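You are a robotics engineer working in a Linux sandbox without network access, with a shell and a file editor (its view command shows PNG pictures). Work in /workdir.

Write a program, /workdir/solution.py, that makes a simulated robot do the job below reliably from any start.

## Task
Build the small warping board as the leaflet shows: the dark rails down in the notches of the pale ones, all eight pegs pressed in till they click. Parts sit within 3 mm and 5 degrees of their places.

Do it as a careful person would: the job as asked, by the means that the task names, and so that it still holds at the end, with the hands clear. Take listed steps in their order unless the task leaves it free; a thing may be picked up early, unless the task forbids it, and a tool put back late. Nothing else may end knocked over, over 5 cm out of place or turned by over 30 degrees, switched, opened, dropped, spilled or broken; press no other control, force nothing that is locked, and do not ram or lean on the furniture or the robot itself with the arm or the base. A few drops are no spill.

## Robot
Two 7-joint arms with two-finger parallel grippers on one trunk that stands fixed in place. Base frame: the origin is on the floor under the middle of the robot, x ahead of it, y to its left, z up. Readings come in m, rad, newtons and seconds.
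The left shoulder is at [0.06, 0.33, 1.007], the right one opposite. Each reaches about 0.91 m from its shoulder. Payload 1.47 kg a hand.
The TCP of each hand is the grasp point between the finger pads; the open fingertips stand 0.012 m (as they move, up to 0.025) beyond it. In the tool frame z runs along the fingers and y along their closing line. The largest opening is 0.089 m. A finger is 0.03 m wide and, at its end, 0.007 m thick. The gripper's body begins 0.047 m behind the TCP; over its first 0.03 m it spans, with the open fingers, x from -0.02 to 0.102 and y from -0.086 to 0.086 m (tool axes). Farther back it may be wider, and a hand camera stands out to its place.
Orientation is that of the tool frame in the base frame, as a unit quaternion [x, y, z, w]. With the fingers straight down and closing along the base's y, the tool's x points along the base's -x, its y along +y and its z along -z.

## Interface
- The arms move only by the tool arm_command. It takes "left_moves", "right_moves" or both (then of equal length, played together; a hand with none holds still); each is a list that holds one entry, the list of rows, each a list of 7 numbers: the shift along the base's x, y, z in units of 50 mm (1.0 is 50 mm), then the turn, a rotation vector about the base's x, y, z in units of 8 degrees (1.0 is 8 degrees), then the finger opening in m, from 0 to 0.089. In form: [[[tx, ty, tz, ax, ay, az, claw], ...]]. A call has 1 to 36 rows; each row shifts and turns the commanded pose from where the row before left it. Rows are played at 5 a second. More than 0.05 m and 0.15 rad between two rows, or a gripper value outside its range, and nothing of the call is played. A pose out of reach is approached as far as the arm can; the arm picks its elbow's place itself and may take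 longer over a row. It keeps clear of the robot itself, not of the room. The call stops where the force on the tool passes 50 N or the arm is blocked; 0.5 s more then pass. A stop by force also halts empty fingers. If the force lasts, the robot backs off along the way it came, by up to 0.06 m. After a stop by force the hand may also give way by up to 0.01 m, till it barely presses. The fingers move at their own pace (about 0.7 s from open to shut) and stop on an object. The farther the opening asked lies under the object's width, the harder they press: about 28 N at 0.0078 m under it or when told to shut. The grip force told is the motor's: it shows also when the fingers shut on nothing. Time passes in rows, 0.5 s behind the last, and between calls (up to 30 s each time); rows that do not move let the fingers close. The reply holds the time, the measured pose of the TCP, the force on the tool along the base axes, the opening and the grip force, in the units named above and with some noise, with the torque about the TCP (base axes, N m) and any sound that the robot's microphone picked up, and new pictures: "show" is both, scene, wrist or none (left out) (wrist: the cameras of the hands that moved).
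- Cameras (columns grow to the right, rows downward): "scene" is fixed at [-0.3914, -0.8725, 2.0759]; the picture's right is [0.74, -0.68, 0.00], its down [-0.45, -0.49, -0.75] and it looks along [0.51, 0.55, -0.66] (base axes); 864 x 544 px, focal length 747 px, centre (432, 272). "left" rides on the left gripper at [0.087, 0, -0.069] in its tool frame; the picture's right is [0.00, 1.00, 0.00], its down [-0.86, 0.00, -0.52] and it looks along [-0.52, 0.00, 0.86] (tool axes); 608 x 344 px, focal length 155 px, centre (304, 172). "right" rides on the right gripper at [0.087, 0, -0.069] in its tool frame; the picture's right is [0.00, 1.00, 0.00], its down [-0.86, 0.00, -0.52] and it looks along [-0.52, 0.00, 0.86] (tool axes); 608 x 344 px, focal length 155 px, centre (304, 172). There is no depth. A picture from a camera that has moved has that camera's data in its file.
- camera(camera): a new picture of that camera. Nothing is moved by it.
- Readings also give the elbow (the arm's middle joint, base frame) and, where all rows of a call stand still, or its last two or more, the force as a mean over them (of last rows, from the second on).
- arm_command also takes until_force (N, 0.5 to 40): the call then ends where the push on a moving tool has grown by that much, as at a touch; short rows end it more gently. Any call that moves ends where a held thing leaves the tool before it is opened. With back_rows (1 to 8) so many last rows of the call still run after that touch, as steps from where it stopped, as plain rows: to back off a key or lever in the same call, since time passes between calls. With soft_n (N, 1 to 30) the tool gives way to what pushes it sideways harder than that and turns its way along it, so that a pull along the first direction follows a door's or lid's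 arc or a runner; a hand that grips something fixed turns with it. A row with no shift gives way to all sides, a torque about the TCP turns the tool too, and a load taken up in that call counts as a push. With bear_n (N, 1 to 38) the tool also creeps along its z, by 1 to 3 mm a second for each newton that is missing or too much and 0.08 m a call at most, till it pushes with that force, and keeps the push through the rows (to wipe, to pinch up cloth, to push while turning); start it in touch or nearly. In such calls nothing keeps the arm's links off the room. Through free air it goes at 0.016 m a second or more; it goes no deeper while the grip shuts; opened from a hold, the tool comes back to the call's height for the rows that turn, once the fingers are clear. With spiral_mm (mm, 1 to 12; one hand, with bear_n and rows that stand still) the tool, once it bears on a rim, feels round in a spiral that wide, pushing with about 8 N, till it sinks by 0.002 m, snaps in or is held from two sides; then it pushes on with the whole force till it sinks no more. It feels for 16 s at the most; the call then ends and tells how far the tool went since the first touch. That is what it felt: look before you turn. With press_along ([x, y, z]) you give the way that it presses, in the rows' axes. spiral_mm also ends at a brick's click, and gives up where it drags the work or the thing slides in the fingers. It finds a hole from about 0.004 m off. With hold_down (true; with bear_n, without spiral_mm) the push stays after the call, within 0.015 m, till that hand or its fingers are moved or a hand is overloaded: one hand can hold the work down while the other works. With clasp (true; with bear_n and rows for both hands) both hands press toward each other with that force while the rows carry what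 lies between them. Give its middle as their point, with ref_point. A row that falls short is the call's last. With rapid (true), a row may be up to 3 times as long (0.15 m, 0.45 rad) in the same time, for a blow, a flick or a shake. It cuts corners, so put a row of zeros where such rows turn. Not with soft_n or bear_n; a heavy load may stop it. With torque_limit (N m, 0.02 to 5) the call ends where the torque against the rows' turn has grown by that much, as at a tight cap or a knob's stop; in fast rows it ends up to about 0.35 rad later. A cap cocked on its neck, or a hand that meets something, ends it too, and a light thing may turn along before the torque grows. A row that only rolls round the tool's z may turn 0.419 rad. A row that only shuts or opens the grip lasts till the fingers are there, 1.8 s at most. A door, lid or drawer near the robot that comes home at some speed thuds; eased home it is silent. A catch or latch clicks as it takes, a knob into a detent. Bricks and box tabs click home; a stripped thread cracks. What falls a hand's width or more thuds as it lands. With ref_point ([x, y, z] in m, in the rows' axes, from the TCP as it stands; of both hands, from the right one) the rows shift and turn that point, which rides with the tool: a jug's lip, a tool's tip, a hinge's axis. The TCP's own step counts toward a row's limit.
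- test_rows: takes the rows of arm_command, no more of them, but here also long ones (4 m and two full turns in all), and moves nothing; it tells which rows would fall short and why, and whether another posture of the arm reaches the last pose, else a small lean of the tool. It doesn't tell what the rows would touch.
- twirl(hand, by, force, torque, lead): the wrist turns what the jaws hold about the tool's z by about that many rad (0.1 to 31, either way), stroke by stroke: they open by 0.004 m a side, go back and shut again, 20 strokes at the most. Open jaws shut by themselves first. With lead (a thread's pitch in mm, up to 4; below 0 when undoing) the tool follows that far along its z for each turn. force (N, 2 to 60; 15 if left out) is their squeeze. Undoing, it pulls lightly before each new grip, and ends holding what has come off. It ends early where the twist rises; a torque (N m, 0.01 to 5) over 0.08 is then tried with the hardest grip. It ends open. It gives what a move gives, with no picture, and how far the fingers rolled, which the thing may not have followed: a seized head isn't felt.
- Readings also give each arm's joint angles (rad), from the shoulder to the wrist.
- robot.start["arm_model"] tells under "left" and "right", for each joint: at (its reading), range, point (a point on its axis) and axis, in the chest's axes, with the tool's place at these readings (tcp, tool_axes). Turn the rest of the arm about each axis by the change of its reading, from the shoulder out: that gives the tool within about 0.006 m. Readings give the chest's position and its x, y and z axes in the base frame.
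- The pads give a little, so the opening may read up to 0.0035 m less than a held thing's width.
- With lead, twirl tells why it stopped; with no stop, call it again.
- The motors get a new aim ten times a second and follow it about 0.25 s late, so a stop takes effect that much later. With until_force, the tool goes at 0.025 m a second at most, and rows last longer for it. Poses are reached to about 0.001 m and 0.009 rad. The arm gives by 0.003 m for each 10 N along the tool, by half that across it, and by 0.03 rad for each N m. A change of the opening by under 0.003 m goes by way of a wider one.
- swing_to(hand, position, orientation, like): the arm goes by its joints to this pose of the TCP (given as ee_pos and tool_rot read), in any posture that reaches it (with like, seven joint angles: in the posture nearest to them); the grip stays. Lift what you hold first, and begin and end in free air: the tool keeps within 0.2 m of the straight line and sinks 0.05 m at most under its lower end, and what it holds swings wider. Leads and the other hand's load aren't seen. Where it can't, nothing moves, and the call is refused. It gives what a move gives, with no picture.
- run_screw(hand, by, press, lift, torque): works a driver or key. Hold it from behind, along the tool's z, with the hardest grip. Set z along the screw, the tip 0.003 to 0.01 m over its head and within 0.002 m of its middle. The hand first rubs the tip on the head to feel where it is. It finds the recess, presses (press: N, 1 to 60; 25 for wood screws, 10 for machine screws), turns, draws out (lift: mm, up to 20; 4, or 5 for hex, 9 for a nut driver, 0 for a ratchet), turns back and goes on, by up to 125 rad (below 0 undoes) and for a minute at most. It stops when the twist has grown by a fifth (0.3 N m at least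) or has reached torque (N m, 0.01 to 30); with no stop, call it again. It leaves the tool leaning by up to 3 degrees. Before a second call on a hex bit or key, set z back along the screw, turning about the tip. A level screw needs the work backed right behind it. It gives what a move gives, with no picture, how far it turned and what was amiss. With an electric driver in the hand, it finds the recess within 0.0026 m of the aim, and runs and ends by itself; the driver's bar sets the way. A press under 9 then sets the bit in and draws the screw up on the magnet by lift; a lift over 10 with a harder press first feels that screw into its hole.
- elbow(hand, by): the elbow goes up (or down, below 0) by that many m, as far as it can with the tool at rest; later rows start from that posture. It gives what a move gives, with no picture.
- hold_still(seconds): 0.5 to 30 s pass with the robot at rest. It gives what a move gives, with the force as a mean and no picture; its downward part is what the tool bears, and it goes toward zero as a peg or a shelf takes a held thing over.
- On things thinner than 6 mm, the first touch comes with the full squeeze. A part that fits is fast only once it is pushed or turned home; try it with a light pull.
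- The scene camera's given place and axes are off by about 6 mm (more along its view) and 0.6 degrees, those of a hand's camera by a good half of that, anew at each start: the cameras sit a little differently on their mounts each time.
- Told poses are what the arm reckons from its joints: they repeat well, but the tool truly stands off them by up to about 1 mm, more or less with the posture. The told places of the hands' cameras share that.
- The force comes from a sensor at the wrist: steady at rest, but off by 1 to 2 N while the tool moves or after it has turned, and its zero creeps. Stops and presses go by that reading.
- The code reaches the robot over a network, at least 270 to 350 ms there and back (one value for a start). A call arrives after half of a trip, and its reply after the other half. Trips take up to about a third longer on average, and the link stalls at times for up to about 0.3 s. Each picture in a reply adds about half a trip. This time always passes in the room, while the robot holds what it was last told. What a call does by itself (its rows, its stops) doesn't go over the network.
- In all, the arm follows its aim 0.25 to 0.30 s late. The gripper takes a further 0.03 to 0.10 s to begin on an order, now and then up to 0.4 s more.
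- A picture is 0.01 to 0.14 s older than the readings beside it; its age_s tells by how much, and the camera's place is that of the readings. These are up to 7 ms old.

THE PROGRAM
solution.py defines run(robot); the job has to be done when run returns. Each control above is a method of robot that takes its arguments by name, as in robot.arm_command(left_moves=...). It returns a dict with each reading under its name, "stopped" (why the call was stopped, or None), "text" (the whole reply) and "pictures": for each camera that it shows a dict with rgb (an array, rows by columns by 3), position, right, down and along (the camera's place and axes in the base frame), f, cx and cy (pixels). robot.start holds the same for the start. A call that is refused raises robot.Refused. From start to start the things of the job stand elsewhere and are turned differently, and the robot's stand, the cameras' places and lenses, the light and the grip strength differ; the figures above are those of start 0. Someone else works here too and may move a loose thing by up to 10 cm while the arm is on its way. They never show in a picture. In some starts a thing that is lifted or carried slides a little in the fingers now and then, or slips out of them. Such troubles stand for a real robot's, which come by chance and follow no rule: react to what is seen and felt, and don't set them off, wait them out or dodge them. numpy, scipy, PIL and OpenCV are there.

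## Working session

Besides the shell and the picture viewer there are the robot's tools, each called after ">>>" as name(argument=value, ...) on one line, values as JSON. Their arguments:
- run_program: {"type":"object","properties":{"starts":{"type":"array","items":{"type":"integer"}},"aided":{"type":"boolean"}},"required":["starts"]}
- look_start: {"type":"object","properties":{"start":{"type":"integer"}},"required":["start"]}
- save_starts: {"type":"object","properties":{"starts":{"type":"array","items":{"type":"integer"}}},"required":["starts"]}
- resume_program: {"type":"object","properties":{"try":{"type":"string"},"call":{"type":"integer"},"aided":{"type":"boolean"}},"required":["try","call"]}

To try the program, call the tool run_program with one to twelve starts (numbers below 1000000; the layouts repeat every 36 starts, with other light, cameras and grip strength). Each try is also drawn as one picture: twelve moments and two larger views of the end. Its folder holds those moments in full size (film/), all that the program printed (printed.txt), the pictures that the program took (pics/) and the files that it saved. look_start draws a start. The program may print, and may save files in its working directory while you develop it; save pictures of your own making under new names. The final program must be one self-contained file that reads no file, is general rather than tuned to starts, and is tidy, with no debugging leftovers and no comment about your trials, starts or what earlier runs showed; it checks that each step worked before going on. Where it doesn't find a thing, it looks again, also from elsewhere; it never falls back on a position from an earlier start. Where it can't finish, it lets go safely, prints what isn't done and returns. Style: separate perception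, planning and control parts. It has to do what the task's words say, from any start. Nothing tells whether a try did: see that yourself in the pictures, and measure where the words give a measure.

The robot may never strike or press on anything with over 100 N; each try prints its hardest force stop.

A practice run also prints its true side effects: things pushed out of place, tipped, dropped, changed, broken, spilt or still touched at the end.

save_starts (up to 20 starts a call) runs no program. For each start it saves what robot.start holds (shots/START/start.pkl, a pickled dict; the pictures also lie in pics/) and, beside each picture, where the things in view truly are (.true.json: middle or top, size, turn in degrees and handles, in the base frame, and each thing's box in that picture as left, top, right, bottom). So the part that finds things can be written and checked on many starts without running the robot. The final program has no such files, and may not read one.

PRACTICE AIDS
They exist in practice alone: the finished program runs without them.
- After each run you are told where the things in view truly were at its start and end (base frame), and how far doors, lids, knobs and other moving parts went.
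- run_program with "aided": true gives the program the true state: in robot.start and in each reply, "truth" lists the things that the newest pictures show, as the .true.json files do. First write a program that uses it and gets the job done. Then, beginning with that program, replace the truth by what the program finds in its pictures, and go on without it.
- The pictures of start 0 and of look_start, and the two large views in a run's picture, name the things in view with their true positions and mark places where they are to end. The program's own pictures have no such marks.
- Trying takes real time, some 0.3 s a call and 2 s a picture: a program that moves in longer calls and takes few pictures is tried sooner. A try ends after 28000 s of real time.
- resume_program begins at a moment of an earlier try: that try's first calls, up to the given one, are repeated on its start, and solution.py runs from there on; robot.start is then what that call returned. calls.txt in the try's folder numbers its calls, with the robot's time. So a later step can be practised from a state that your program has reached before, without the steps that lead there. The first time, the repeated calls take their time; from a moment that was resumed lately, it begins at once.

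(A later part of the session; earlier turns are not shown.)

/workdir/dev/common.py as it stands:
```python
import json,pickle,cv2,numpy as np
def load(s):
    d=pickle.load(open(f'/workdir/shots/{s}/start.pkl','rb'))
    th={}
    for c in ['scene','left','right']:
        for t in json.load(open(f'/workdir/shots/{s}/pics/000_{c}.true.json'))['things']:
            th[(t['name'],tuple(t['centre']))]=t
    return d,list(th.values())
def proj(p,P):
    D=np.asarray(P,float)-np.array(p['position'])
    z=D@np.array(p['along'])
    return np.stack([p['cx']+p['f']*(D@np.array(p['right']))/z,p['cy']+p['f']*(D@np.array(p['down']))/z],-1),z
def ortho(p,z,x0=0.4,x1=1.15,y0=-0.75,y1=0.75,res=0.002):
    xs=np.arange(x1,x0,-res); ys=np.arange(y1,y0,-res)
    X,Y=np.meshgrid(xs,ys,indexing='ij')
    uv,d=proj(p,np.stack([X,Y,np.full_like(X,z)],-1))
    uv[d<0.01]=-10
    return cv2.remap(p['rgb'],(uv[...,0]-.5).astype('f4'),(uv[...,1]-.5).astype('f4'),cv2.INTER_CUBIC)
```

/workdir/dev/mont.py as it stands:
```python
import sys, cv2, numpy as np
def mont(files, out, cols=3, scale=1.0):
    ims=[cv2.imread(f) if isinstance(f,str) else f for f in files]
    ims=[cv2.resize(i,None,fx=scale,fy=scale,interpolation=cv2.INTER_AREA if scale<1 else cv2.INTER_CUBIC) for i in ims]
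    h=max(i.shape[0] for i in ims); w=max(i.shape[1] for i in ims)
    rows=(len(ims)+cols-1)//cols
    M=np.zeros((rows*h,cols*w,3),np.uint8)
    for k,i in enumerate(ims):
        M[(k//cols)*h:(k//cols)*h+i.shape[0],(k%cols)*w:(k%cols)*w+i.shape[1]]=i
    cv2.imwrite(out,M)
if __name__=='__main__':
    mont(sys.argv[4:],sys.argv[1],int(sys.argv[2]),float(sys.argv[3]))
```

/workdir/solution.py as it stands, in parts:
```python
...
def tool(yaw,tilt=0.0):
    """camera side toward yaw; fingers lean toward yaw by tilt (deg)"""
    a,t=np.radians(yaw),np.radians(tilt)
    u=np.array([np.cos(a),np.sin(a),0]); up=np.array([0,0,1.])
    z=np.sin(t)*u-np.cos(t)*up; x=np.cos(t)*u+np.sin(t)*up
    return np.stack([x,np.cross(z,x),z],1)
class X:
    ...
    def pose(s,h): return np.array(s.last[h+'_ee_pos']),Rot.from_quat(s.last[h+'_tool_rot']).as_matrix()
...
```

```bash
mkdir -p /workdir/dev/src; cd /workdir/dev; cat > src/00_head.py <<'E'
"""Builds the small warping board: two pale rails, two dark rails, eight pegs.

The file has five parts: geometry, perception, planning, control, and the job
that ties them together. Lengths are in metres and angles in radians.
"""
import itertools
from collections import namedtuple

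import cv2
import numpy as np
from scipy.optimize import linear_sum_assignment
from scipy.spatial.transform import Rotation

E
cat > src/10_geometry.py <<'E'
# =============================================================================
# Geometry: poses and the shapes of the kit
# =============================================================================

UP = np.array([0.0, 0.0, 1.0])
DEG = np.pi / 180
SIDE = {"left": 1, "right": -1}

RAIL_WIDTH, RAIL_HEIGHT, NOTCH_WIDTH, HOLE_RADIUS = 0.036, 0.020, 0.0368, 0.0057
RAIL_LENGTH = {"pale": 0.300, "dark": 0.216}
NOTCH_AT = {"pale": 0.114, "dark": 0.072}
INNER_HOLE_AT = 0.038
PEG_LENGTH, PEG_RADIUS, TENON_LENGTH, TENON_RADIUS = 0.093, 0.0085, 0.018, 0.0055
STAND_SIZE = np.array([0.200, 0.100, 0.025])
STAND_SOCKETS = [(x, y) for x in (-0.075, -0.025, 0.025, 0.075) for y in (-0.03, 0.03)]

# A peg's frame lies at its tip, with z toward its head: (radius, from z, to z).
PEG_CYLINDERS = [(TENON_RADIUS, 0.002, TENON_LENGTH), (PEG_RADIUS, TENON_LENGTH, PEG_LENGTH)]


def unit(v):
    return v / np.maximum(np.linalg.norm(v, axis=-1, keepdims=True), 1e-12)


def heading(angle):
    return np.array([np.cos(angle), np.sin(angle), 0.0])


def bearing(v):
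    return float(np.arctan2(v[1], v[0]))


def wrap(angle, period=2 * np.pi):
    return (angle + period / 2) % period - period / 2


def rotation(vector):
    return Rotation.from_rotvec(vector).as_matrix()


def rotation_vector(matrix):
    return Rotation.from_matrix(matrix).as_rotvec()


def ramp(x, zero_at, one_at):
    return np.clip((x - zero_at) / (one_at - zero_at), 0, 1)


class Pose:
    """A place p and axes R (as columns). Poses are never changed in place."""

    def __init__(self, p=(0, 0, 0), R=None):
        self.p = np.array(p, float)
        self.R = np.eye(3) if R is None else np.array(R, float)

    @staticmethod
    def level(p, yaw):
        c, s = np.cos(yaw), np.sin(yaw)
        return Pose(p, [[c, -s, 0], [s, c, 0], [0, 0, 1]])

    @property
    def yaw(self):
        return bearing(self.R[:, 0])

    def __call__(self, points):
        return np.asarray(points, float) @ self.R.T + self.p

    def local(self, points):
        return (np.asarray(points, float) - self.p) @ self.R

    def __matmul__(self, other):
        return Pose(self(other.p), self.R @ other.R)

    def inverse(self):
        return Pose(-self.R.T @ self.p, self.R.T)

    def shifted(self, shift):
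        return Pose(self.p + shift, self.R)

    def raised(self, by):
        return self.shifted(by * UP)

    def at_height(self, z):
        return self.raised(z - self.p[2])

    def turned(self, vector, about=None):
        about = self.p if about is None else about
        turn = rotation(vector)
        return Pose(about + turn @ (self.p - about), turn @ self.R)

    def toward(self, other, share):
        turn = rotation_vector(other.R @ self.R.T)
        return self.turned(share * turn).shifted(share * (other.p - self.p))


def rail_outline(kind):
    """Corners (x, z) of a rail's side; pale notches open upward, dark ones downward."""
    end, top = RAIL_LENGTH[kind] / 2, RAIL_HEIGHT / 2
    inner, outer = NOTCH_AT[kind] - NOTCH_WIDTH / 2, NOTCH_AT[kind] + NOTCH_WIDTH / 2
    half = [(end, -top), (end, top), (outer, top), (outer, 0), (inner, 0), (inner, top)]
    corners = np.array(half + [(-x, z) for x, z in reversed(half)])
    return corners * (1, 1 if kind == "pale" else -1)


def rail_boxes(kind):
    """The rail as boxes, each given by two opposite corners."""
    (end, back), (_, face), (outer, _), _, (inner, _) = rail_outline(kind)[:5]
    spans = [(-end, end, back), (-end, -outer, face), (-inner, inner, face), (outer, end, face)]
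    return np.array([[(a, -RAIL_WIDTH / 2, 0), (b, RAIL_WIDTH / 2, z)] for a, b, z in spans])


def rail_holes(kind):
    """Middles of the holes' upper rims."""
    top = RAIL_HEIGHT / 2
    holes = [(NOTCH_AT[kind], top)] if kind == "dark" else [(NOTCH_AT[kind], 0), (INNER_HOLE_AT, top)]
    return np.array([(sign * x, 0, z) for x, z in holes for sign in (-1, 1)])


BOXES = {"pale": rail_boxes("pale"), "dark": rail_boxes("dark"),
         "stand": np.array([[-STAND_SIZE / 2, STAND_SIZE / 2]])}
BOUNDS = {kind: np.array([boxes.min((0, 1)), boxes.max((0, 1))]) for kind, boxes in BOXES.items()}
BOUNDS["peg"] = np.array([(-PEG_RADIUS, -PEG_RADIUS, 0), (PEG_RADIUS, PEG_RADIUS, PEG_LENGTH)])


class Body:
    """A rail ("pale", "dark"), a "peg" or the "stand"."""

    def __init__(self, kind, pose):
        self.kind, self.pose = kind, pose

    def corners(self):
        return self.pose(list(itertools.product(*BOUNDS[self.kind].T)))


E
cat > src/20_vision.py <<'E'
# =============================================================================
# Perception: colours, fitting the shapes to pictures, and finding things
# =============================================================================

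WOOD_HUES = {"dark": (0.25, 0.475), "peg": (0.475, 0.625), "pale": (0.60, 0.90)}
WRIST_FROM_ROW = 0.80  # share of a hand picture's height below which the wrist hides the room


class View:
    """A hand camera's picture, balanced so that the table is white."""

    def __init__(self, hand, picture, tool, mount_error, table_z):
        axes = np.stack([picture["right"], picture["down"], picture["along"]], 1)
        self.hand = hand
        self.told_camera = Pose(picture["position"], Rotation.from_matrix(axes).as_matrix())
        self.told_tool = self.tool = tool
        self.camera = self.told_camera @ mount_error
        self.focal, self.centre = picture["f"], np.array([picture["cx"], picture["cy"]]) - 0.5
        self.image = np.asarray(picture["rgb"], np.float32)
        self.image = self.image / self._table_colour(table_z)
        self.looks_like = self._classify()

    def _table_colour(self, table_z):
        x, y = np.meshgrid(*(np.linspace(-0.2, 0.2, 40) + c for c in self.tool.p[:2]))
        pixels, seen = self.project(np.stack([x, y, np.full_like(x, table_z)], -1))
        colours = self.sample(self.image, pixels)[seen] if seen.sum() > 100 else self.image.reshape(-1, 3)
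        return np.median(colours[colours[:, 2] >= np.percentile(colours[:, 2], 65)], 0)

    def _classify(self):
        red, green, blue = np.moveaxis(cv2.GaussianBlur(self.image, (0, 0), 0.6), 2, 0)
        chroma = red - blue
        saturation = chroma / (red + 0.05)
        hue = (green - blue) / np.maximum(chroma, 0.02)
        wood = ramp(saturation, 0.12, 0.32) * ramp(chroma, 0.09, 0.17)
        maps = {kind: wood * ramp(hue, low - 0.025, low + 0.025) * ramp(hue, high + 0.025, high - 0.025)
                for kind, (low, high) in WOOD_HUES.items()}
        maps["stand"] = ramp(saturation, 0.08, 0.0) * ramp(green, 0.78, 0.62) * ramp(green, 0.12, 0.2)
        maps["table"] = ramp(np.abs(saturation), 0.2, 0.1) * ramp(green, 0.65, 0.8)
        maps["black"] = ramp(red, 0.30, 0.22) * ramp(chroma, 0.09, 0.05)
        maps["wood"] = wood
        return {name: values.astype(np.float32) for name, values in maps.items()}

    def project(self, points):
        """Pixels of the points, and whether they lie in the usable part of the picture."""
        local = self.camera.local(points)
        pixels = self.centre + self.focal * local[..., :2] / np.maximum(local[..., 2:], 0.01)
        rows, columns = self.image.shape[:2]
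        inside = (pixels > 2).all(-1) & (pixels < (columns - 3, rows * WRIST_FROM_ROW)).all(-1)
        return pixels, inside & (local[..., 2] > 0.02)

    def rays(self, pixels):
        flat = (pixels - self.centre) / self.focal
        return unit(np.concatenate([flat, np.ones_like(flat[..., :1])], -1) @ self.camera.R.T)

    @staticmethod
    def sample(image, pixels):
        """Values at a two-dimensional array of pixels."""
        return cv2.remap(image, pixels.astype(np.float32), None, cv2.INTER_LINEAR,
                         borderMode=cv2.BORDER_REPLICATE)


def ray_depths(body, origin, rays):
    """How far each ray goes before it meets the body (inf if it misses)."""
    start, rays = body.pose.local(origin), rays @ body.pose.R + 1e-12
    if body.kind != "peg":
        cuts = (BOXES[body.kind][:, :, None, :] - start) / rays
        enter, leave = cuts.min(1).max(-1), cuts.max(1).min(-1)
    else:
        radius, low, high = np.array(PEG_CYLINDERS).T[:, :, None]
        a, b = (rays[:, :2] ** 2).sum(1), rays[:, :2] @ start[:2]
        root = np.sqrt(np.maximum(b ** 2 - a * (start[:2] @ start[:2] - radius ** 2), 0))
        caps = np.sort([(low - start[2]) / rays[:, 2], (high - start[2]) / rays[:, 2]], 0)
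        enter, leave = np.maximum((-b - root) / a, caps[0]), np.minimum((-b + root) / a, caps[1])
    return np.where((enter < leave) & (enter > 0), enter, np.inf).min(0)


def trace(view, pixels, scene):
    """For each pixel the depth and the index of the nearest body of the scene (-1: none)."""
    rays = view.rays(pixels.reshape(-1, 2))
    depths = np.array([ray_depths(body, view.camera.p, rays) for body in scene])
    nearest = np.where(np.isfinite(depths.min(0)), depths.argmin(0), -1)
    return depths.min(0).reshape(pixels.shape[:-1]), nearest.reshape(pixels.shape[:-1])


def line_samples(a, b, spacing=0.004):
    """Rows of (point, tangent) along an edge, leaving out its ends."""
    a, b = np.array(a, float), np.array(b, float)
    length = np.linalg.norm(b - a)
    shares = np.linspace(0.003 / length, 1 - 0.003 / length, max(2, int(length / spacing)))
    return np.hstack([a + np.outer(shares, b - a), np.tile(unit(b - a), (len(shares), 1))])


def circle_samples(centre, radius, count=20):
    outward = np.array([heading(a) for a in np.arange(count) * 2 * np.pi / count])
    return np.hstack([np.array(centre) + radius * outward, np.cross(UP, outward)])


def prism_samples(outline, width):
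    edges = [line_samples((x, -width / 2, z), (x, width / 2, z), 0.003) for x, z in outline]
    for (x0, z0), (x1, z1) in zip(outline, np.roll(outline, 1, 0)):
        edges += [line_samples((x0, y, z0), (x1, y, z1)) for y in (-width / 2, width / 2)]
    return np.vstack(edges)


EDGES = {kind: prism_samples(rail_outline(kind), RAIL_WIDTH) for kind in RAIL_LENGTH}
EDGES["stand"] = prism_samples(np.array([(-1, -1), (1, -1), (1, 1), (-1, 1)]) * STAND_SIZE[::2] / 2,
                               STAND_SIZE[1])
RIMS = {kind: np.vstack([circle_samples(hole, HOLE_RADIUS) for hole in rail_holes(kind)])
        for kind in RAIL_LENGTH}


def peg_edges(eye):
    """A peg's rims, and its outline as seen from a point in its own frame."""
    edges = []
    for radius, low, high in PEG_CYLINDERS:
        edges += [circle_samples(z * UP, radius, 28) for z in (low, high)]
        spread = np.arccos(min(radius / max(np.linalg.norm(eye[:2]), 1e-6), 1))
        for side in (radius * heading(bearing(eye) + sign * spread) for sign in (-1, 1)):
            edges.append(line_samples(side + low * UP, side + high * UP))
    return np.vstack(edges)


def visible_edges(view, body, scene):
    """Points, pixels, outward normals and rim flags of the edges that should stand out."""
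    edges = peg_edges(body.pose.local(view.camera.p)) if body.kind == "peg" else EDGES[body.kind]
    samples = np.vstack([edges, RIMS.get(body.kind, np.empty((0, 6)))])
    is_rim = np.arange(len(samples)) >= len(edges)
    points = body.pose(samples[:, :3])
    pixels, usable = view.project(points)
    tangents = unit(view.project(body.pose(samples[:, :3] + 1e-4 * samples[:, 3:]))[0] - pixels)
    normals = tangents[:, ::-1] * (1, -1)
    steps = np.array([-2.5, -0.15, 0, 0.15, 2.5])
    depths, owners = trace(view, pixels[:, None] + steps[:, None] * normals[:, None], scene)
    distances = np.linalg.norm(points - view.camera.p, axis=1)
    alike = np.array([other.kind == body.kind for other in scene] + [False])[owners]
    hidden = (depths < distances[:, None] - 0.001) & (owners != scene.index(body))
    usable &= ~hidden.any(1) & (depths[:, 2] > distances - 0.001)
    forward = alike[:, :2].all(1) & ~alike[:, 3:].any(1)
    backward = alike[:, 3:].all(1) & ~alike[:, :2].any(1)
    normals[backward & ~is_rim] *= -1
    usable &= np.where(is_rim, view.focal * HOLE_RADIUS / distances > 2.5, forward | backward)
    return points[usable], pixels[usable], normals[usable], is_rim[usable]


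def find_edges(view, kind, pixels, normals, is_rim, span):
    """How many pixels along its normal each edge truly lies; whether it shows; whether fingers hide it."""
    steps = np.arange(-span - 3, span + 3.25, 0.5)
    across = pixels[:, None] + steps[:, None] * normals[:, None]
    colour = view.sample(view.image, across)
    chroma = colour[..., 0] - colour[..., 2]
    likeness = np.where(is_rim[:, None], chroma / np.maximum(chroma.max(1, keepdims=True), 0.15),
                        view.sample(view.looks_like[kind], across))
    drop = cv2.filter2D(likeness, -1, np.array([[1, 1, 1, 1, 0, -1, -1, -1, -1]]) / 4)
    best = 6 + (drop * (1 - 0.3 * (steps / span) ** 2))[:, 6:-6].argmax(1)
    rows, window = np.arange(len(best))[:, None], best[:, None] + np.arange(-5, 6)
    near = colour[rows, window]
    contrast = near[:, :2].mean(1) - near[:, -2:].mean(1)
    slope = np.maximum(np.einsum("nsc,nc->ns", near[:, :-2] - near[:, 2:], contrast), 0)
    weight = np.maximum(slope - 0.4 * slope.max(1, keepdims=True), 0) + 1e-9
    offsets = (weight * steps[window[:, 1:-1]]).sum(1) / weight.sum(1)
    black = view.sample(view.looks_like["black"], across)[rows, window] > 0.5
    covered = np.where(is_rim, black[:, 0], black.any(1))
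    return offsets, (drop[rows[:, 0], best] > 0.3) & ~covered, covered


Matches = namedtuple("Matches", "view body points targets normals expected")


def match_edges(view, body, scene, span):
    """Pairs points on the body (in its own frame) with the pixels where their edges show."""
    points, pixels, normals, is_rim = visible_edges(view, body, scene)
    if not len(points):
        return Matches(view, body, points, pixels, normals, 0)
    offsets, found, covered = find_edges(view, body.kind, pixels, normals, is_rim, span)
    targets = pixels + offsets[:, None] * normals
    return Matches(view, body, body.pose.local(points[found]), targets[found], normals[found],
                   int((~covered).sum()))


def misfits(matches):
    """The points, their distances in pixels from their edges, and those distances' gradients."""
    view, points = matches.view, matches.body.pose(matches.points)
    pixels = view.project(points)[0]
    inward = -((pixels - view.centre) * matches.normals).sum(1, keepdims=True)
    gradients = np.hstack([view.focal * matches.normals, inward]) / view.camera.local(points)[:, 2:]
    return points, ((pixels - matches.targets) * matches.normals).sum(1), gradients @ view.camera.R.T


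class Freedom:
    """A rigid motion that a fit may choose, with the likely size of its three shifts and turns.

    It moves bodies about a frame, or cameras about their own frames. A camera's
    hand goes along with it unless the freedom is that of its mount.
    """

    def __init__(self, spread, bodies=(), frame=None, views=(), mount=False):
        self.spread = np.array(spread, float)
        self.bodies, self.frame, self.views, self.mount = list(bodies), frame, list(views), mount
        self.used = np.zeros(6)

    def _effect(self, frame, points, gradients):
        moments = np.cross(points - frame.p, gradients)
        return np.hstack([gradients @ frame.R, moments @ frame.R]) * self.spread

    def jacobian(self, matches, points, gradients):
        result = np.zeros((len(points), 6))
        if matches.body in self.bodies:
            result += self._effect(self.frame, points, gradients)
        if matches.view in self.views:
            result -= self._effect(matches.view.camera, points, gradients)
        return result

    def apply(self, step):
        self.used += step
        shift, turn = np.split(step * self.spread, 2)

        def moved(pose, frame):
            return pose.turned(frame.R @ turn, frame.p).shifted(frame.R @ shift)

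        for body in self.bodies:
            body.pose = moved(body.pose, self.frame)
        if self.bodies:
            self.frame = self.frame.shifted(self.frame.R @ shift)
        for view in self.views:
            if not self.mount:
                view.tool = moved(view.tool, view.camera)
            view.camera = moved(view.camera, view.camera)


def sliding(bodies, shift=0.02, turn=0.15):
    """The freedom of things that lie on the table and move as one."""
    middle = np.mean([body.pose.p for body in bodies], 0)
    return Freedom([shift, shift, 0, 0, 0, turn], bodies, Pose(middle))


def arm_play(view, held=()):
    """The freedom of a hand to stand slightly off the pose that its arm tells."""
    return Freedom([0.0005] * 3 + [0.0015] * 3, held, view.camera, [view])


def fit(views, bodies, scene, freedoms, spans=(6, 3, 2)):
    """Uses the freedoms to lay the bodies' edges on those in the views.

    Returns for each body how many of its edge points agree, and how many should show.
    """
    for span in spans:
        matched = [match_edges(view, body, scene, span) for view in views for body in bodies]
        for tolerance in (span / 2, span / 3, span / 5, span / 5):
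            normal = np.eye(6 * len(freedoms))
            pull = np.concatenate([freedom.used for freedom in freedoms])
            for matches in matched:
                points, errors, gradients = misfits(matches)
                jacobian = np.hstack([f.jacobian(matches, points, gradients) for f in freedoms])
                weighted = jacobian.T * 3 / (1 + (errors / tolerance) ** 2)
                normal += weighted @ jacobian
                pull += weighted @ errors
            for freedom, step in zip(freedoms, -np.linalg.solve(normal, pull).reshape(-1, 6)):
                freedom.apply(step)
    counts = {body: np.zeros(2) for body in bodies}
    for matches in matched:
        counts[matches.body] += (np.abs(misfits(matches)[1]) < 0.8).sum(), matches.expected
    return counts


class TopMap:
    """A grid over the space before the robot, for laying pictures out as if seen from above."""

    CELL = 0.0025
    X, Y = np.meshgrid(np.arange(0.35, 1.15, CELL), np.arange(-0.8, 0.8, CELL), indexing="ij")

    @classmethod
    def layer(cls, views, name, z):
        """How much each cell at height z looks like `name` in the views that show it."""
        points = np.stack([cls.X, cls.Y, np.full_like(cls.X, z)], -1)
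        least, total, count = np.ones_like(cls.X), np.zeros_like(cls.X), np.zeros_like(cls.X)
        for view in views:
            pixels, seen = view.project(points)
            values = view.sample(view.looks_like[name], pixels)
            least = np.where(seen, np.minimum(least, values), least)
            total += seen * values
            count += seen
        return ((count > 0) * (least + total / np.maximum(count, 1)) / 2).astype(np.float32)

    @classmethod
    def bars(cls, layer, length, width, count, step=5 * DEG):
        """The best (score, x, y, yaw) of bars of that size which stand out in a layer."""
        reach = int((np.hypot(length, width) / 2 + 0.02) / cls.CELL)
        x, y = np.mgrid[-reach:reach + 1, -reach:reach + 1] * cls.CELL

        def inside(x, y, yaw, margin):
            c, s = np.cos(yaw), np.sin(yaw)
            return (np.abs(c * x + s * y) < length / 2 + margin) & (np.abs(c * y - s * x) < width / 2 + margin)

        yaws, scores = np.arange(0, np.pi, step), []
        for yaw in yaws:
            bar, border = inside(x, y, yaw, 0), inside(x, y, yaw, 0.014) & ~inside(x, y, yaw, 0.002)
            scores.append(cv2.filter2D(layer, -1, bar / bar.sum() - 0.5 * border / border.sum(),
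                                       borderType=cv2.BORDER_CONSTANT))
        score, best_yaw, found = np.max(scores, 0), yaws[np.argmax(scores, 0)], []
        for _ in range(count):
            cell = np.unravel_index(score.argmax(), score.shape)
            found.append((float(score[cell]), cls.X[cell], cls.Y[cell], best_yaw[cell]))
            score[inside(cls.X - cls.X[cell], cls.Y - cls.Y[cell], best_yaw[cell], 0.005)] = -1
        return found


E
cat > build.sh <<'E'
#!/bin/bash
# concatenates the sources; "dbg" appends the recorder
cd /workdir/dev
cat src/[0-8]*.py > sol.py
if [ "$1" == "dbg" ]; then cat sol.py src/90_debug.py > ../solution.py; elif [ "$1" == "final" ]; then cp sol.py ../solution.py; fi
E
chmod +x build.sh; ./build.sh; cat > t_cal.py <<'E'
import pickle,time,sys
from sol import *
from common import load
from mont import mont
np.set_printoptions(precision=2,suppress=True,linewidth=200)
def mk(c,r,err=Pose()): return View(c,r['pictures'][c],Pose(r[c+'_ee_pos'],Rotation.from_quat(r[c+'_tool_rot']).as_matrix()),err,0.74)
def draw(v,bodies,scene,k=3):
    im=cv2.resize(np.clip(v.image*200,0,255).astype('u1')[...,::-1],None,fx=k,fy=k,interpolation=cv2.INTER_CUBIC)
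    for b in bodies:
        for p in visible_edges(v,b,scene)[1]: cv2.circle(im,tuple(np.round((p+.5)*k-.5).astype(int)),1,(255,0,0),-1)
        m=match_edges(v,b,scene,2); P,e,_=misfits(m)
        for p,n,ee in zip(v.project(P)[0],m.normals,e):
            cv2.line(im,tuple(np.round((p+.5)*k-.5).astype(int)),tuple(np.round((p+.5-n*ee*5)*k-.5).astype(int)),(0,255,0) if abs(ee)<.8 else (0,0,255),1)
    return im
if __name__=='__main__':
  for s in (0,5,18):
    L=pickle.load(open(f'../runs/005_start{s}/log.pkl','rb')); d,th=load(s)
    t=time.time()
    V=[mk(c,r) for tag,c,r in L[:10]]
    B=[]
    for k in ('pale','dark'):
        c=TopMap.bars(TopMap.layer(V[:2],k,0.755),RAIL_LENGTH[k],RAIL_WIDTH,3); print(k,np.array(c)[:,0])
        B+=[Body(k,Pose.level((x,y,0.75),a)) for _,x,y,a in c[:2]]
    lay=np.clip(TopMap.layer(V[:2],'stand',0.765)+TopMap.layer(V[:2],'peg',0.765),0,1)
    c=TopMap.bars(lay,0.2,0.1,3); print('stand',np.array(c).tolist()[:2],time.time()-t)
    F={h:Freedom([.003]*3+[.006]*3,views=[v for v in V if v.hand==h],mount=True) for h in SIDE}
    Z=Freedom([0,0,.02,0,0,0],B,Pose())
    A=[arm_play(v) for v in V]
    fr=[*F.values(),Z,*A,*[sliding([b]) for b in B]]
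    cnt=fit(V,B,B,fr,(8,4,2,2)); print(time.time()-t)
    for h in F: print(h,F[h].used*F[h].spread*1000)
    print(np.array([a.used*a.spread*1000 for a in A]).T)
    for b in B: print(b.kind,b.pose.p*1000,round(b.pose.yaw/DEG,2),cnt[b],[(t['centre'],t['yaw']) for t in th if np.linalg.norm(b.pose.p-t['centre'])<.02])
    for k in ('pale','dark'):
      for h in SIDE:
        ms=[match_edges(v,b,B,2) for v in V[2:] if v.hand==h for b in B if b.kind==k]
        e=np.concatenate([misfits(m)[1] for m in ms]); P=np.vstack([m.points for m in ms])
        rim=(np.abs(P[:,1])<.01)&(np.min(np.abs(np.linalg.norm(P[:,None,:2]-rail_holes(k)[:,:2],axis=2)-HOLE_RADIUS),1)<1e-5)
        side=np.abs(P[:,1])>.0179; end=np.abs(P[:,0])>RAIL_LENGTH[k]/2-1e-5; top=P[:,2]>.0099; bot=P[:,2]<-.0099
        print(k,h,' '.join(f'{n} {np.median(e[m]):.2f}/{np.median(np.abs(e[m]-np.median(e[m])))*1.48:.2f}' for n,m in dict(rim=rim,sidetop=side&top,sidebot=side&bot,endtop=end&top,endbot=end&bot).items() if m.any()))
    if s==5: mont([draw(V[3],B,B)[:620],draw(V[9],B,B)[:720]],'a.png',1)
E
python3 t_cal.py
```

```text
pale [0.86 0.78 0.4 ]
dark [0.94 0.88 0.5 ]
stand [[0.5917888879776001, 0.6500000000000002, 0.3899999999999746, 1.5707963267948966], [0.3048645853996277, 0.6725000000000003, 0.4974999999999723, 1.1344640137963142]] 2.5712811946868896
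3.6844868659973145
left [-0.32  1.57 -1.   -3.22 -4.76  6.47]
right [ 1.55 -2.    4.88  1.02 -1.69  1.24]
[[-0.62  0.87 -0.33 -0.12 -0.05 -0.33  0.03  0.51 -0.16  0.24]
 [ 0.72 -0.05  0.4  -0.41  0.17 -0.16  0.   -0.33 -0.05 -0.3 ]
 [-0.65 -0.88  0.55  0.21  0.04  0.21  0.38  0.21 -0.1   0.12]
 [ 0.58  0.27 -1.01  0.26 -0.03  0.58 -1.15  0.38  0.79 -0.8 ]
 [ 0.79  1.28 -1.37 -1.89  1.16  0.71  0.82 -1.27  0.82 -1.46]
 [ 0.12  0.35  0.65  0.31 -0.95 -0.28  0.76  0.53 -0.99 -0.01]]
pale [757.98  17.79 749.06] 103.41 [1557. 1803.] [([0.757, 0.018, 0.75], -77.0)]
pale [628.52 108.87 749.06] 73.34 [2077. 2450.] [([0.628, 0.109, 0.75], -107.0)]
dark [ 786.4  -204.9   749.06] 164.64 [584. 661.] [([0.785, -0.204, 0.75], 165.0)]
dark [ 709.25 -327.17  749.06] 23.35 [316. 332.] [([0.708, -0.325, 0.75], 23.0)]
pale left rim -0.44/0.33 sidetop 0.12/0.15 sidebot 0.50/0.56 endtop -0.12/0.16 endbot 1.28/0.81
pale right rim -0.20/0.23 sidetop 0.12/0.17 sidebot 0.26/0.34 endtop -0.12/0.17 endbot 0.14/0.11
dark left sidetop 0.50/0.12 sidebot 0.50/0.17 endtop -0.13/0.10 endbot 0.27/0.41
dark right rim 0.92/1.55 sidetop 0.35/0.11 sidebot 0.35/0.19 endtop -0.04/0.26 endbot 0.03/0.10
pale [0.85 0.75 0.41]
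dark [0.88 0.84 0.42]
stand [[0.4807952642440796, 0.6800000000000003, 0.26999999999997715, 2.007128639793479], [0.24888072907924652, 0.7100000000000003, 0.3374999999999757, 0.4363323129985824]] 2.0287442207336426
3.373377561569214
left [-0.35 -0.08 -1.39 -2.12  0.69 -3.2 ]
right [-3.43 -1.17  0.01  6.5  -0.72 -7.24]
[[-0.65  0.48  0.03 -0.42  0.07 -0.26  0.29  0.31 -0.18  0.23]
 [ 0.23  0.08  0.33 -0.64  0.11  0.08  0.   -0.31  0.22 -0.14]
 [-0.16 -0.83  0.32 -0.06  0.27  0.29 -0.13  0.    0.35 -0.1 ]
 [-0.28  0.24  0.74 -0.37 -0.37  0.18  0.62 -0.83 -0.52  0.88]
 [ 0.34  0.63 -0.97  0.9  -0.68  0.08 -0.42  0.53 -0.91  0.51]
 [ 0.54  0.55 -0.61 -0.19  0.37 -0.57 -0.35 -0.3   0.29 -0.37]]
pale [726.04  -7.51 749.5 ] 87.56 [2072. 2357.] [([0.726, -0.008, 0.75], 87.0)]
pale [605.78 -20.52 749.5 ] 87.42 [2199. 2410.] [([0.606, -0.021, 0.75], -93.0)]
dark [ 748.74 -278.32  749.5 ] -1.16 [853. 903.] [([0.748, -0.277, 0.75], -1.0)]
dark [ 632.84 -355.19  749.5 ] 170.93 [734. 784.] [([0.632, -0.353, 0.75], -9.0)]
pale left rim -0.23/0.25 sidetop 0.09/0.14 sidebot 0.23/0.22 endtop -0.07/0.11
pale right rim -0.11/0.20 sidetop 0.06/0.14 sidebot 0.25/0.22 endtop -0.10/0.14
dark left rim -0.30/0.32 sidetop 0.19/0.14 sidebot 0.37/0.11 endtop -0.12/0.21 endbot 0.37/0.43
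dark right rim 0.01/0.12 sidetop 0.18/0.14 sidebot 0.25/0.15 endtop -0.06/0.19 endbot 0.17/0.42
pale [0.85 0.82 0.4 ]
dark [0.68 0.68 0.32]
stand [[0.5942568778991699, 0.5850000000000002, 0.33999999999997566, 1.48352986419518], [0.30567607283592224, 0.5775000000000001, 0.2349999999999779, 1.48352986419518]] 1.8985540866851807
3.006716728210449
left [ 3.44  1.25 -3.59 -0.37  8.43 -5.66]
right [ 1.65  2.96 -0.58  2.39 -2.67 -3.85]
[[-0.73  0.72  0.25 -0.17 -0.5  -0.25  0.05  0.25  0.92 -0.39]
 [ 0.21  0.65 -0.33 -0.33 -0.07  0.16  0.4  -0.68  0.19 -0.09]
 [-0.33 -1.94  0.11  0.69  0.7   0.42  0.26 -0.08  0.42 -0.37]
 [ 0.23 -0.29  1.89 -1.37  0.34 -0.42 -0.12 -0.14 -1.01  1.01]
 [-0.53  0.2  -0.64  1.79 -0.92 -0.6  -1.24  1.22  1.6  -0.52]
 [-0.14  0.75  0.27  0.05 -1.09 -0.22 -0.13 -0.12  0.49 -0.46]]
pale [739.42  95.99 748.75] 93.49 [1710. 2070.] [([0.738, 0.095, 0.75], 93.0)]
pale [579.08   7.7  748.75] 93.62 [1955. 2332.] [([0.579, 0.008, 0.75], -87.0)]
dark [ 707.12 -374.87  748.75] 12.02 [526. 578.] [([0.705, -0.372, 0.75], 12.0)]
dark [ 668.37 -240.41  748.75] 13.44 [ 926. 1114.] [([0.667, -0.239, 0.75], 13.0)]
pale left rim -0.44/0.30 sidetop 0.10/0.17 sidebot 0.22/0.23 endtop -0.14/0.13 endbot 0.25/0.17
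pale right rim -0.49/0.37 sidetop 0.10/0.19 sidebot 0.40/0.35 endtop -0.16/0.18 endbot 0.31/0.17
dark left rim -0.54/0.54 sidetop 0.27/0.11 sidebot 0.37/0.15 endtop -0.07/0.10
dark right rim -0.62/0.52 sidetop 0.46/0.28 sidebot 0.45/0.23 endtop -0.03/0.12
```

View /workdir/dev/a.png

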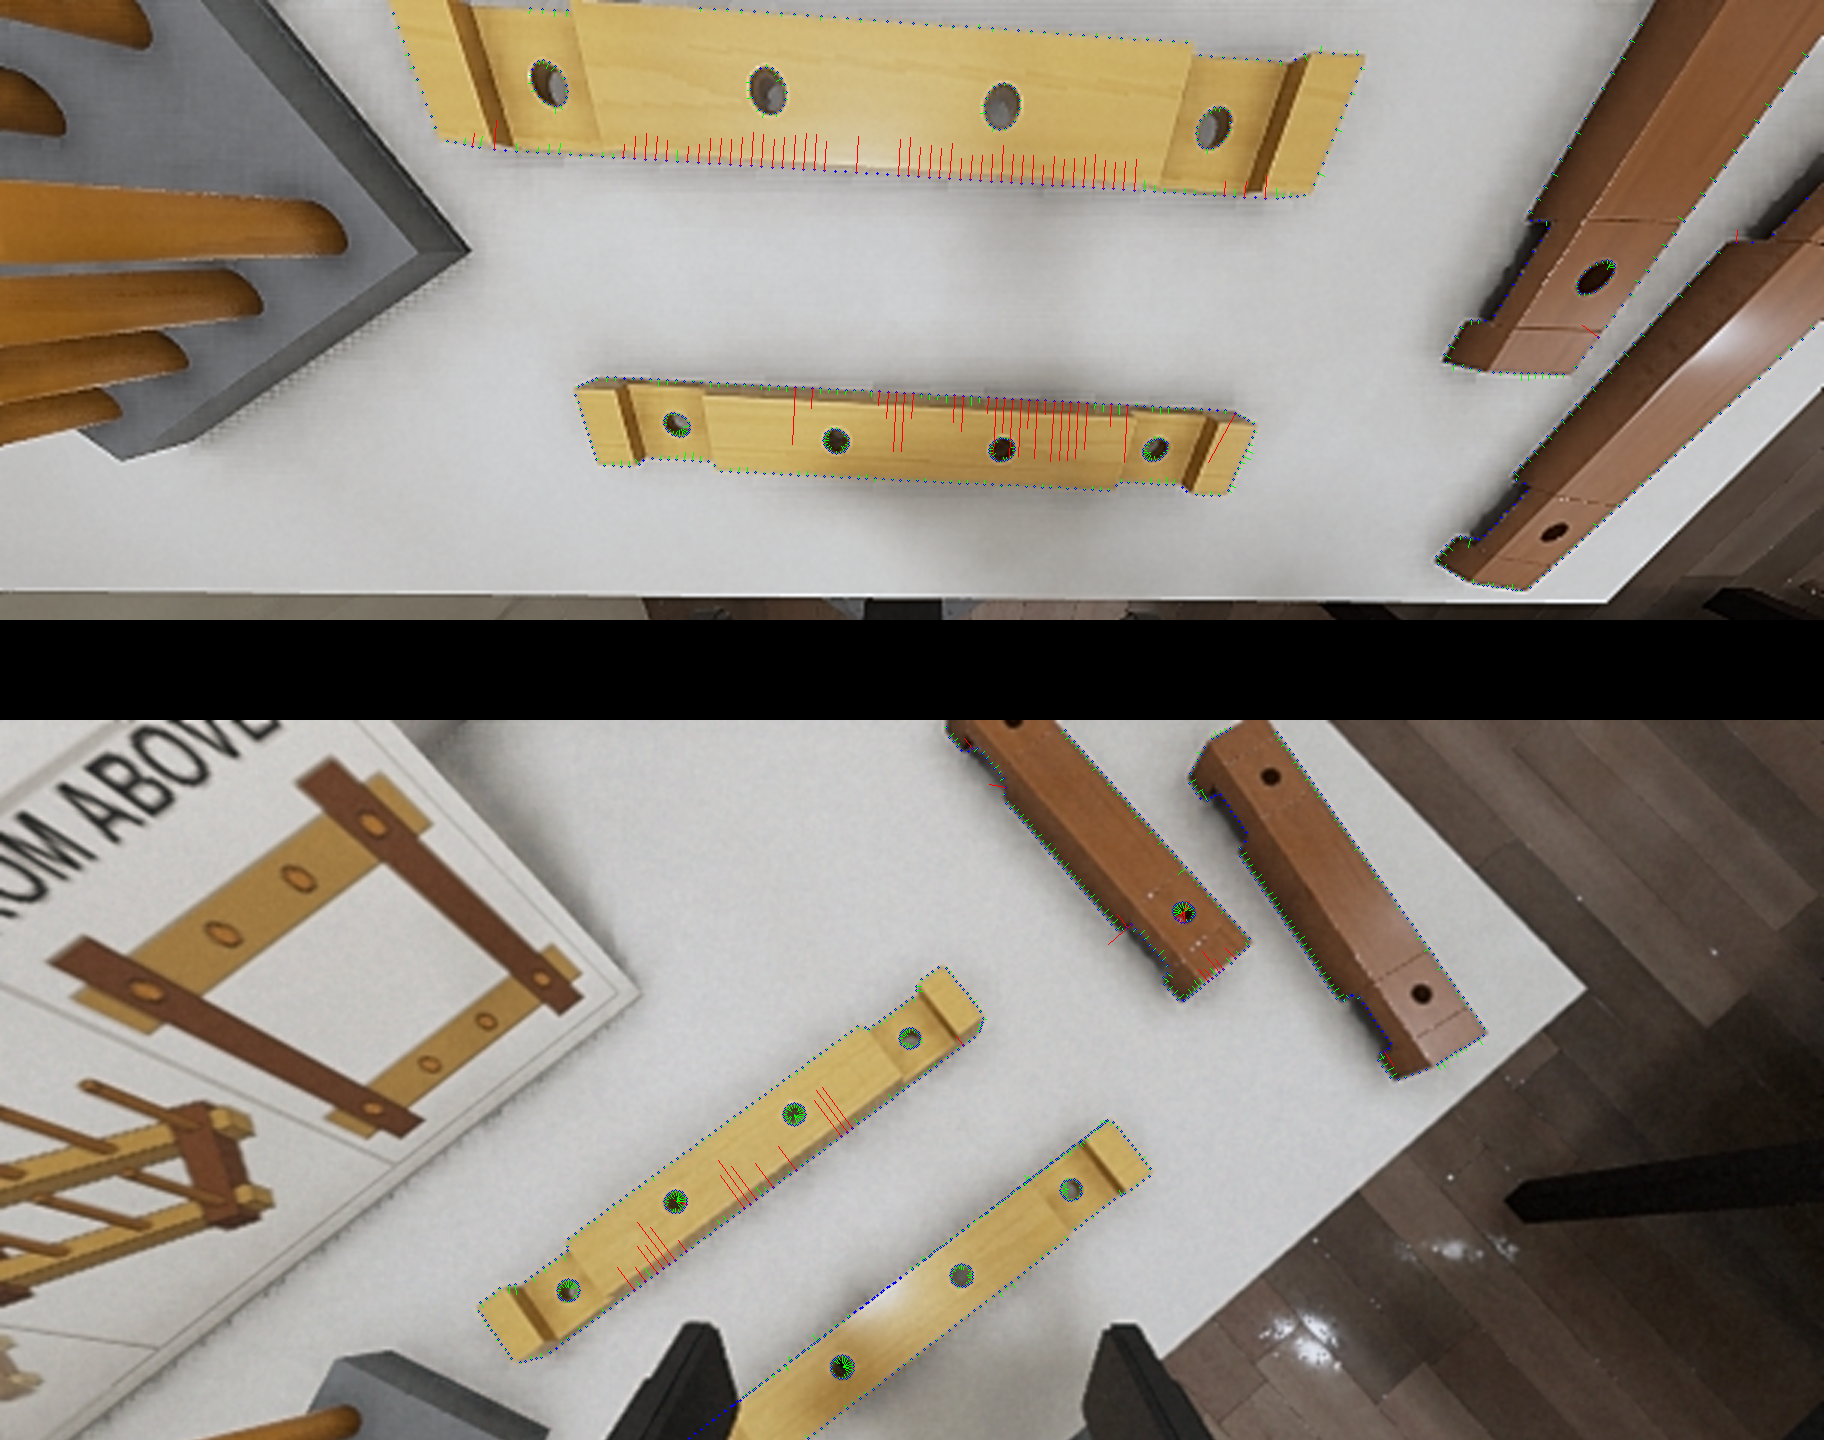

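```bash
cd /workdir/dev; python3 - <<'E'
import re
s=open('src/20_vision.py').read()
s=s.replace('''    return points[usable], pixels[usable], normals[usable], is_rim[usable]
''','''    on_wood = np.array([other.kind not in (body.kind, "stand") for other in scene] + [False])[owners].any(1)
    return Edges(*(values[usable] for values in (points, pixels, normals, is_rim, on_wood)))
''')
s=s.replace('''def visible_edges(view, body, scene):
    """Points, pixels, outward normals and rim flags of the edges that should stand out."""''','''Edges = namedtuple("Edges", "points pixels normals is_rim on_wood")


def visible_edges(view, body, scene):
    """The points of a body's outline and hole rims that should stand out, with outward normals."""''')
s=s.replace('def find_edges(view, kind, pixels, normals, is_rim, span):','def find_edges(view, kind, edges, span):')
s=s.replace('''    across = pixels[:, None] + steps[:, None] * normals[:, None]
    colour''','''    across = edges.pixels[:, None] + steps[:, None] * edges.normals[:, None]
    colour''')
s=s.replace('''    likeness = np.where(is_rim[:, None], chroma / np.maximum(chroma.max(1, keepdims=True), 0.15),
                        view.sample(view.looks_like[kind], across))
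''','''    likeness = np.select([edges.is_rim[:, None], edges.on_wood[:, None] | (kind == "stand")],
                         [chroma / np.maximum(chroma.max(1, keepdims=True), 0.15),
                          view.sample(view.looks_like[kind], across)],
                         view.sample(view.looks_like["wood"], across))
''')
s=s.replace("np.where(is_rim, black","np.where(edges.is_rim, black")
s=s.replace("near = colour[rows, window]\n","near = colour[rows, window] ** GAMMA\n")
s=s.replace('''    points, pixels, normals, is_rim = visible_edges(view, body, scene)
''','''    edges = visible_edges(view, body, scene)
    points, pixels, normals = edges[:3]
''').replace("find_edges(view, body.kind, pixels, normals, is_rim, span)","find_edges(view, body.kind, edges, span)")
s=s.replace('maps["wood"] = wood','maps["wood"] = ramp(saturation, 0.06, 0.34) * ramp(chroma, 0.04, 0.14)')
s=s.replace("WRIST_FROM_ROW =","GAMMA = 2.2\nWRIST_FROM_ROW =",1)
open('src/20_vision.py','w').write(s)
E
./build.sh; cat > t_cal2.py <<'E'
from t_cal import *
import sol
from scipy.optimize import least_squares
for s in (0,5,18):
  for g in (1.0,2.2):
    sol.GAMMA=g
    L=pickle.load(open(f'../runs/005_start{s}/log.pkl','rb')); d,th=load(s)
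    V=[mk(c,r) for tag,c,r in L[:10]]
    B=[Body(t['name'].split()[1],Pose.level(t['centre'],t['yaw']*DEG)) for t in th if 'rail' in t['name']]; P0=np.array([b.pose.p for b in B])
    F={h:Freedom([.003]*3+[.006]*3,views=[v for v in V if v.hand==h],mount=True) for h in SIDE}
    Z=Freedom([0,0,.02,0,0,0],B,Pose())
    A=[arm_play(v) for v in V]
    fr=[*F.values(),Z,*A,*[sliding([b]) for b in B]]
    cnt=fit(V,B,B,fr,(8,4,2,2))
    print('start',s,'gamma',g,((np.array([b.pose.p for b in B])-P0)*1000).round(1).tolist())
    out=''
    for k in ('pale','dark'):
      for h in SIDE:
        ms=[match_edges(v,b,B,2) for v in V[2:] if v.hand==h for b in B if b.kind==k]
        e=np.concatenate([misfits(m)[1] for m in ms]); P=np.vstack([m.points for m in ms])
        rim=(np.abs(P[:,1])<.01)&(np.min(np.abs(np.linalg.norm(P[:,None,:2]-rail_holes(k)[:,:2],axis=2)-HOLE_RADIUS),1)<1e-5)
        side=np.abs(P[:,1])>.0179; end=np.abs(P[:,0])>RAIL_LENGTH[k]/2-1e-5; top=P[:,2]>.0099; bot=P[:,2]<-.0099
        out+=f' | {k} {h[0]} '+' '.join(f'{np.median(e[m]):.2f}' for n,m in dict(rim=rim,sidetop=side&top,sidebot=side&bot,endtop=end&top).items() if m.any())
    print(out)
    # linear solve with lens terms
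    Js=[];Es=[]
    for v in V:
        for b in B:
            m=match_edges(v,b,B,2); P,e,gr=misfits(m)
            J=np.hstack([f.jacobian(m,P,gr) for f in fr]); q=(m.targets-v.centre); rn=(q*m.normals).sum(1); r2=(q**2).sum(1)/155**2
            rim=(np.abs(m.points[:,1])<.007)&(np.abs(m.points[:,0])<NOTCH_AT[b.kind]+.007)
            X=np.stack([rn*.01,rn*r2*.01,m.normals[:,0],m.normals[:,1],rim*1.,(~rim)*(m.points[:,2]>-.009),(~rim)*(m.points[:,2]<-.009),(~rim)*(b.kind=='dark')],1)
            Js.append(np.hstack([J,X*(v.hand=='left'),X*(v.hand=='right')])); Es.append(e)
    J=np.vstack(Js); e=np.concatenate(Es); x=np.zeros(J.shape[1]); u=np.concatenate([f.used for f in fr]+[np.zeros(16)])
    for it in range(6):
        w=3/(1+((e+J@x)/.4)**2); x=-np.linalg.solve(np.eye(len(x))+(J.T*w)@J,u+(J.T*w)@e)
    print('  lens L',x[-16:-8],'R',x[-8:],'play rms',np.sqrt(np.mean(u[18:78]**2)).round(2),np.sqrt(np.mean((u+x)[18:78]**2)).round(2),'z',round((u+x)[14]*20,2))
E
python3 t_cal2.py
```

```text
start 0 gamma 1.0 [[0.4, -0.2, -0.8], [0.7, -0.3, -0.8], [0.8, -0.8, -0.8], [0.8, -2.1, -0.8]]
 | pale l -0.44 0.11 0.25 -0.11 | pale r -0.20 0.13 0.16 -0.14 | dark l 0.41 0.54 0.42 | dark r -0.05 0.34 0.37 -0.00
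  lens L [ 0.06  0.1   0.27  0.13  0.48 -0.14 -0.33 -0.28] R [ 0.32  0.    0.32  0.37  0.21 -0.15 -0.25 -0.06] play rms 0.61 0.36 z 0.15
start 0 gamma 2.2 [[0.3, -0.5, 0.1], [0.1, -0.5, 0.1], [-0.3, -0.4, 0.1], [-0.1, -0.9, 0.1]]
 | pale l -0.12 0.02 0.05 -0.02 | pale r 0.03 0.04 0.08 -0.02 | dark l 0.04 0.23 0.15 0.53 | dark r 0.31 0.18 0.20 0.04
  lens L [ 0.    0.07  0.24  0.21  0.13  0.01 -0.06 -0.17] R [ 0.38  0.02  0.09  0.45 -0.02 -0.01 -0.1  -0.03] play rms 0.31 0.29 z 0.36
start 5 gamma 1.0 [[-0.2, 0.5, -0.5], [-0.0, 0.5, -0.5], [0.7, -1.2, -0.5], [0.9, -2.1, -0.5]]
 | pale l -0.23 0.08 0.16 -0.07 | pale r -0.12 0.05 0.16 -0.09 | dark l -0.30 0.19 0.39 -0.11 | dark r 0.01 0.18 0.27 -0.06
  lens L [ 0.24 -0.02  0.12  0.14  0.26 -0.09 -0.25 -0.16] R [ 0.28 -0.04  0.18  0.26  0.12 -0.04 -0.23 -0.07] play rms 0.5 0.37 z -0.2
start 5 gamma 2.2 [[-0.2, 0.5, -0.1], [-0.2, 0.4, -0.1], [0.2, -0.6, -0.1], [0.6, -1.0, -0.1]]
 | pale l -0.01 0.00 0.06 -0.02 | pale r 0.05 -0.03 0.09 -0.03 | dark l 0.03 0.09 0.15 -0.03 | dark r 0.18 0.12 0.17 -0.03
  lens L [ 0.22  0.01  0.17  0.11  0.01  0.02 -0.07 -0.12] R [ 0.32 -0.03  0.18  0.26 -0.06  0.06 -0.11 -0.04] play rms 0.32 0.34 z -0.06
start 18 gamma 1.0 [[-0.0, -0.3, -1.0], [1.0, 1.0, -1.0], [1.3, -1.2, -1.0], [2.1, -2.6, -1.0]]
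 | pale l -0.43 0.07 0.17 -0.11 | pale r -0.52 0.07 0.22 -0.14 | dark l -0.55 0.27 0.39 -0.04 | dark r -0.62 0.36 0.50 -0.02
  lens L [ 0.21  0.03  0.05  0.13  0.46 -0.12 -0.32 -0.25] R [ 0.39  0.01 -0.02  0.16  0.57 -0.14 -0.36 -0.23] play rms 0.82 0.49 z -0.4
start 18 gamma 2.2 [[-0.1, -0.3, -0.1], [0.2, 0.7, -0.1], [0.9, -0.1, -0.1], [1.5, -0.2, -0.1]]
 | pale l -0.10 -0.00 0.06 -0.03 | pale r -0.14 -0.04 0.05 -0.03 | dark l -0.08 0.15 0.17 0.05 | dark r -0.08 0.19 0.19 0.02
  lens L [ 0.32  0.04 -0.    0.1   0.1   0.03 -0.09 -0.16] R [ 0.37  0.01 -0.09  0.12  0.15  0.05 -0.11 -0.13] play rms 0.57 0.52 z -0.15
```

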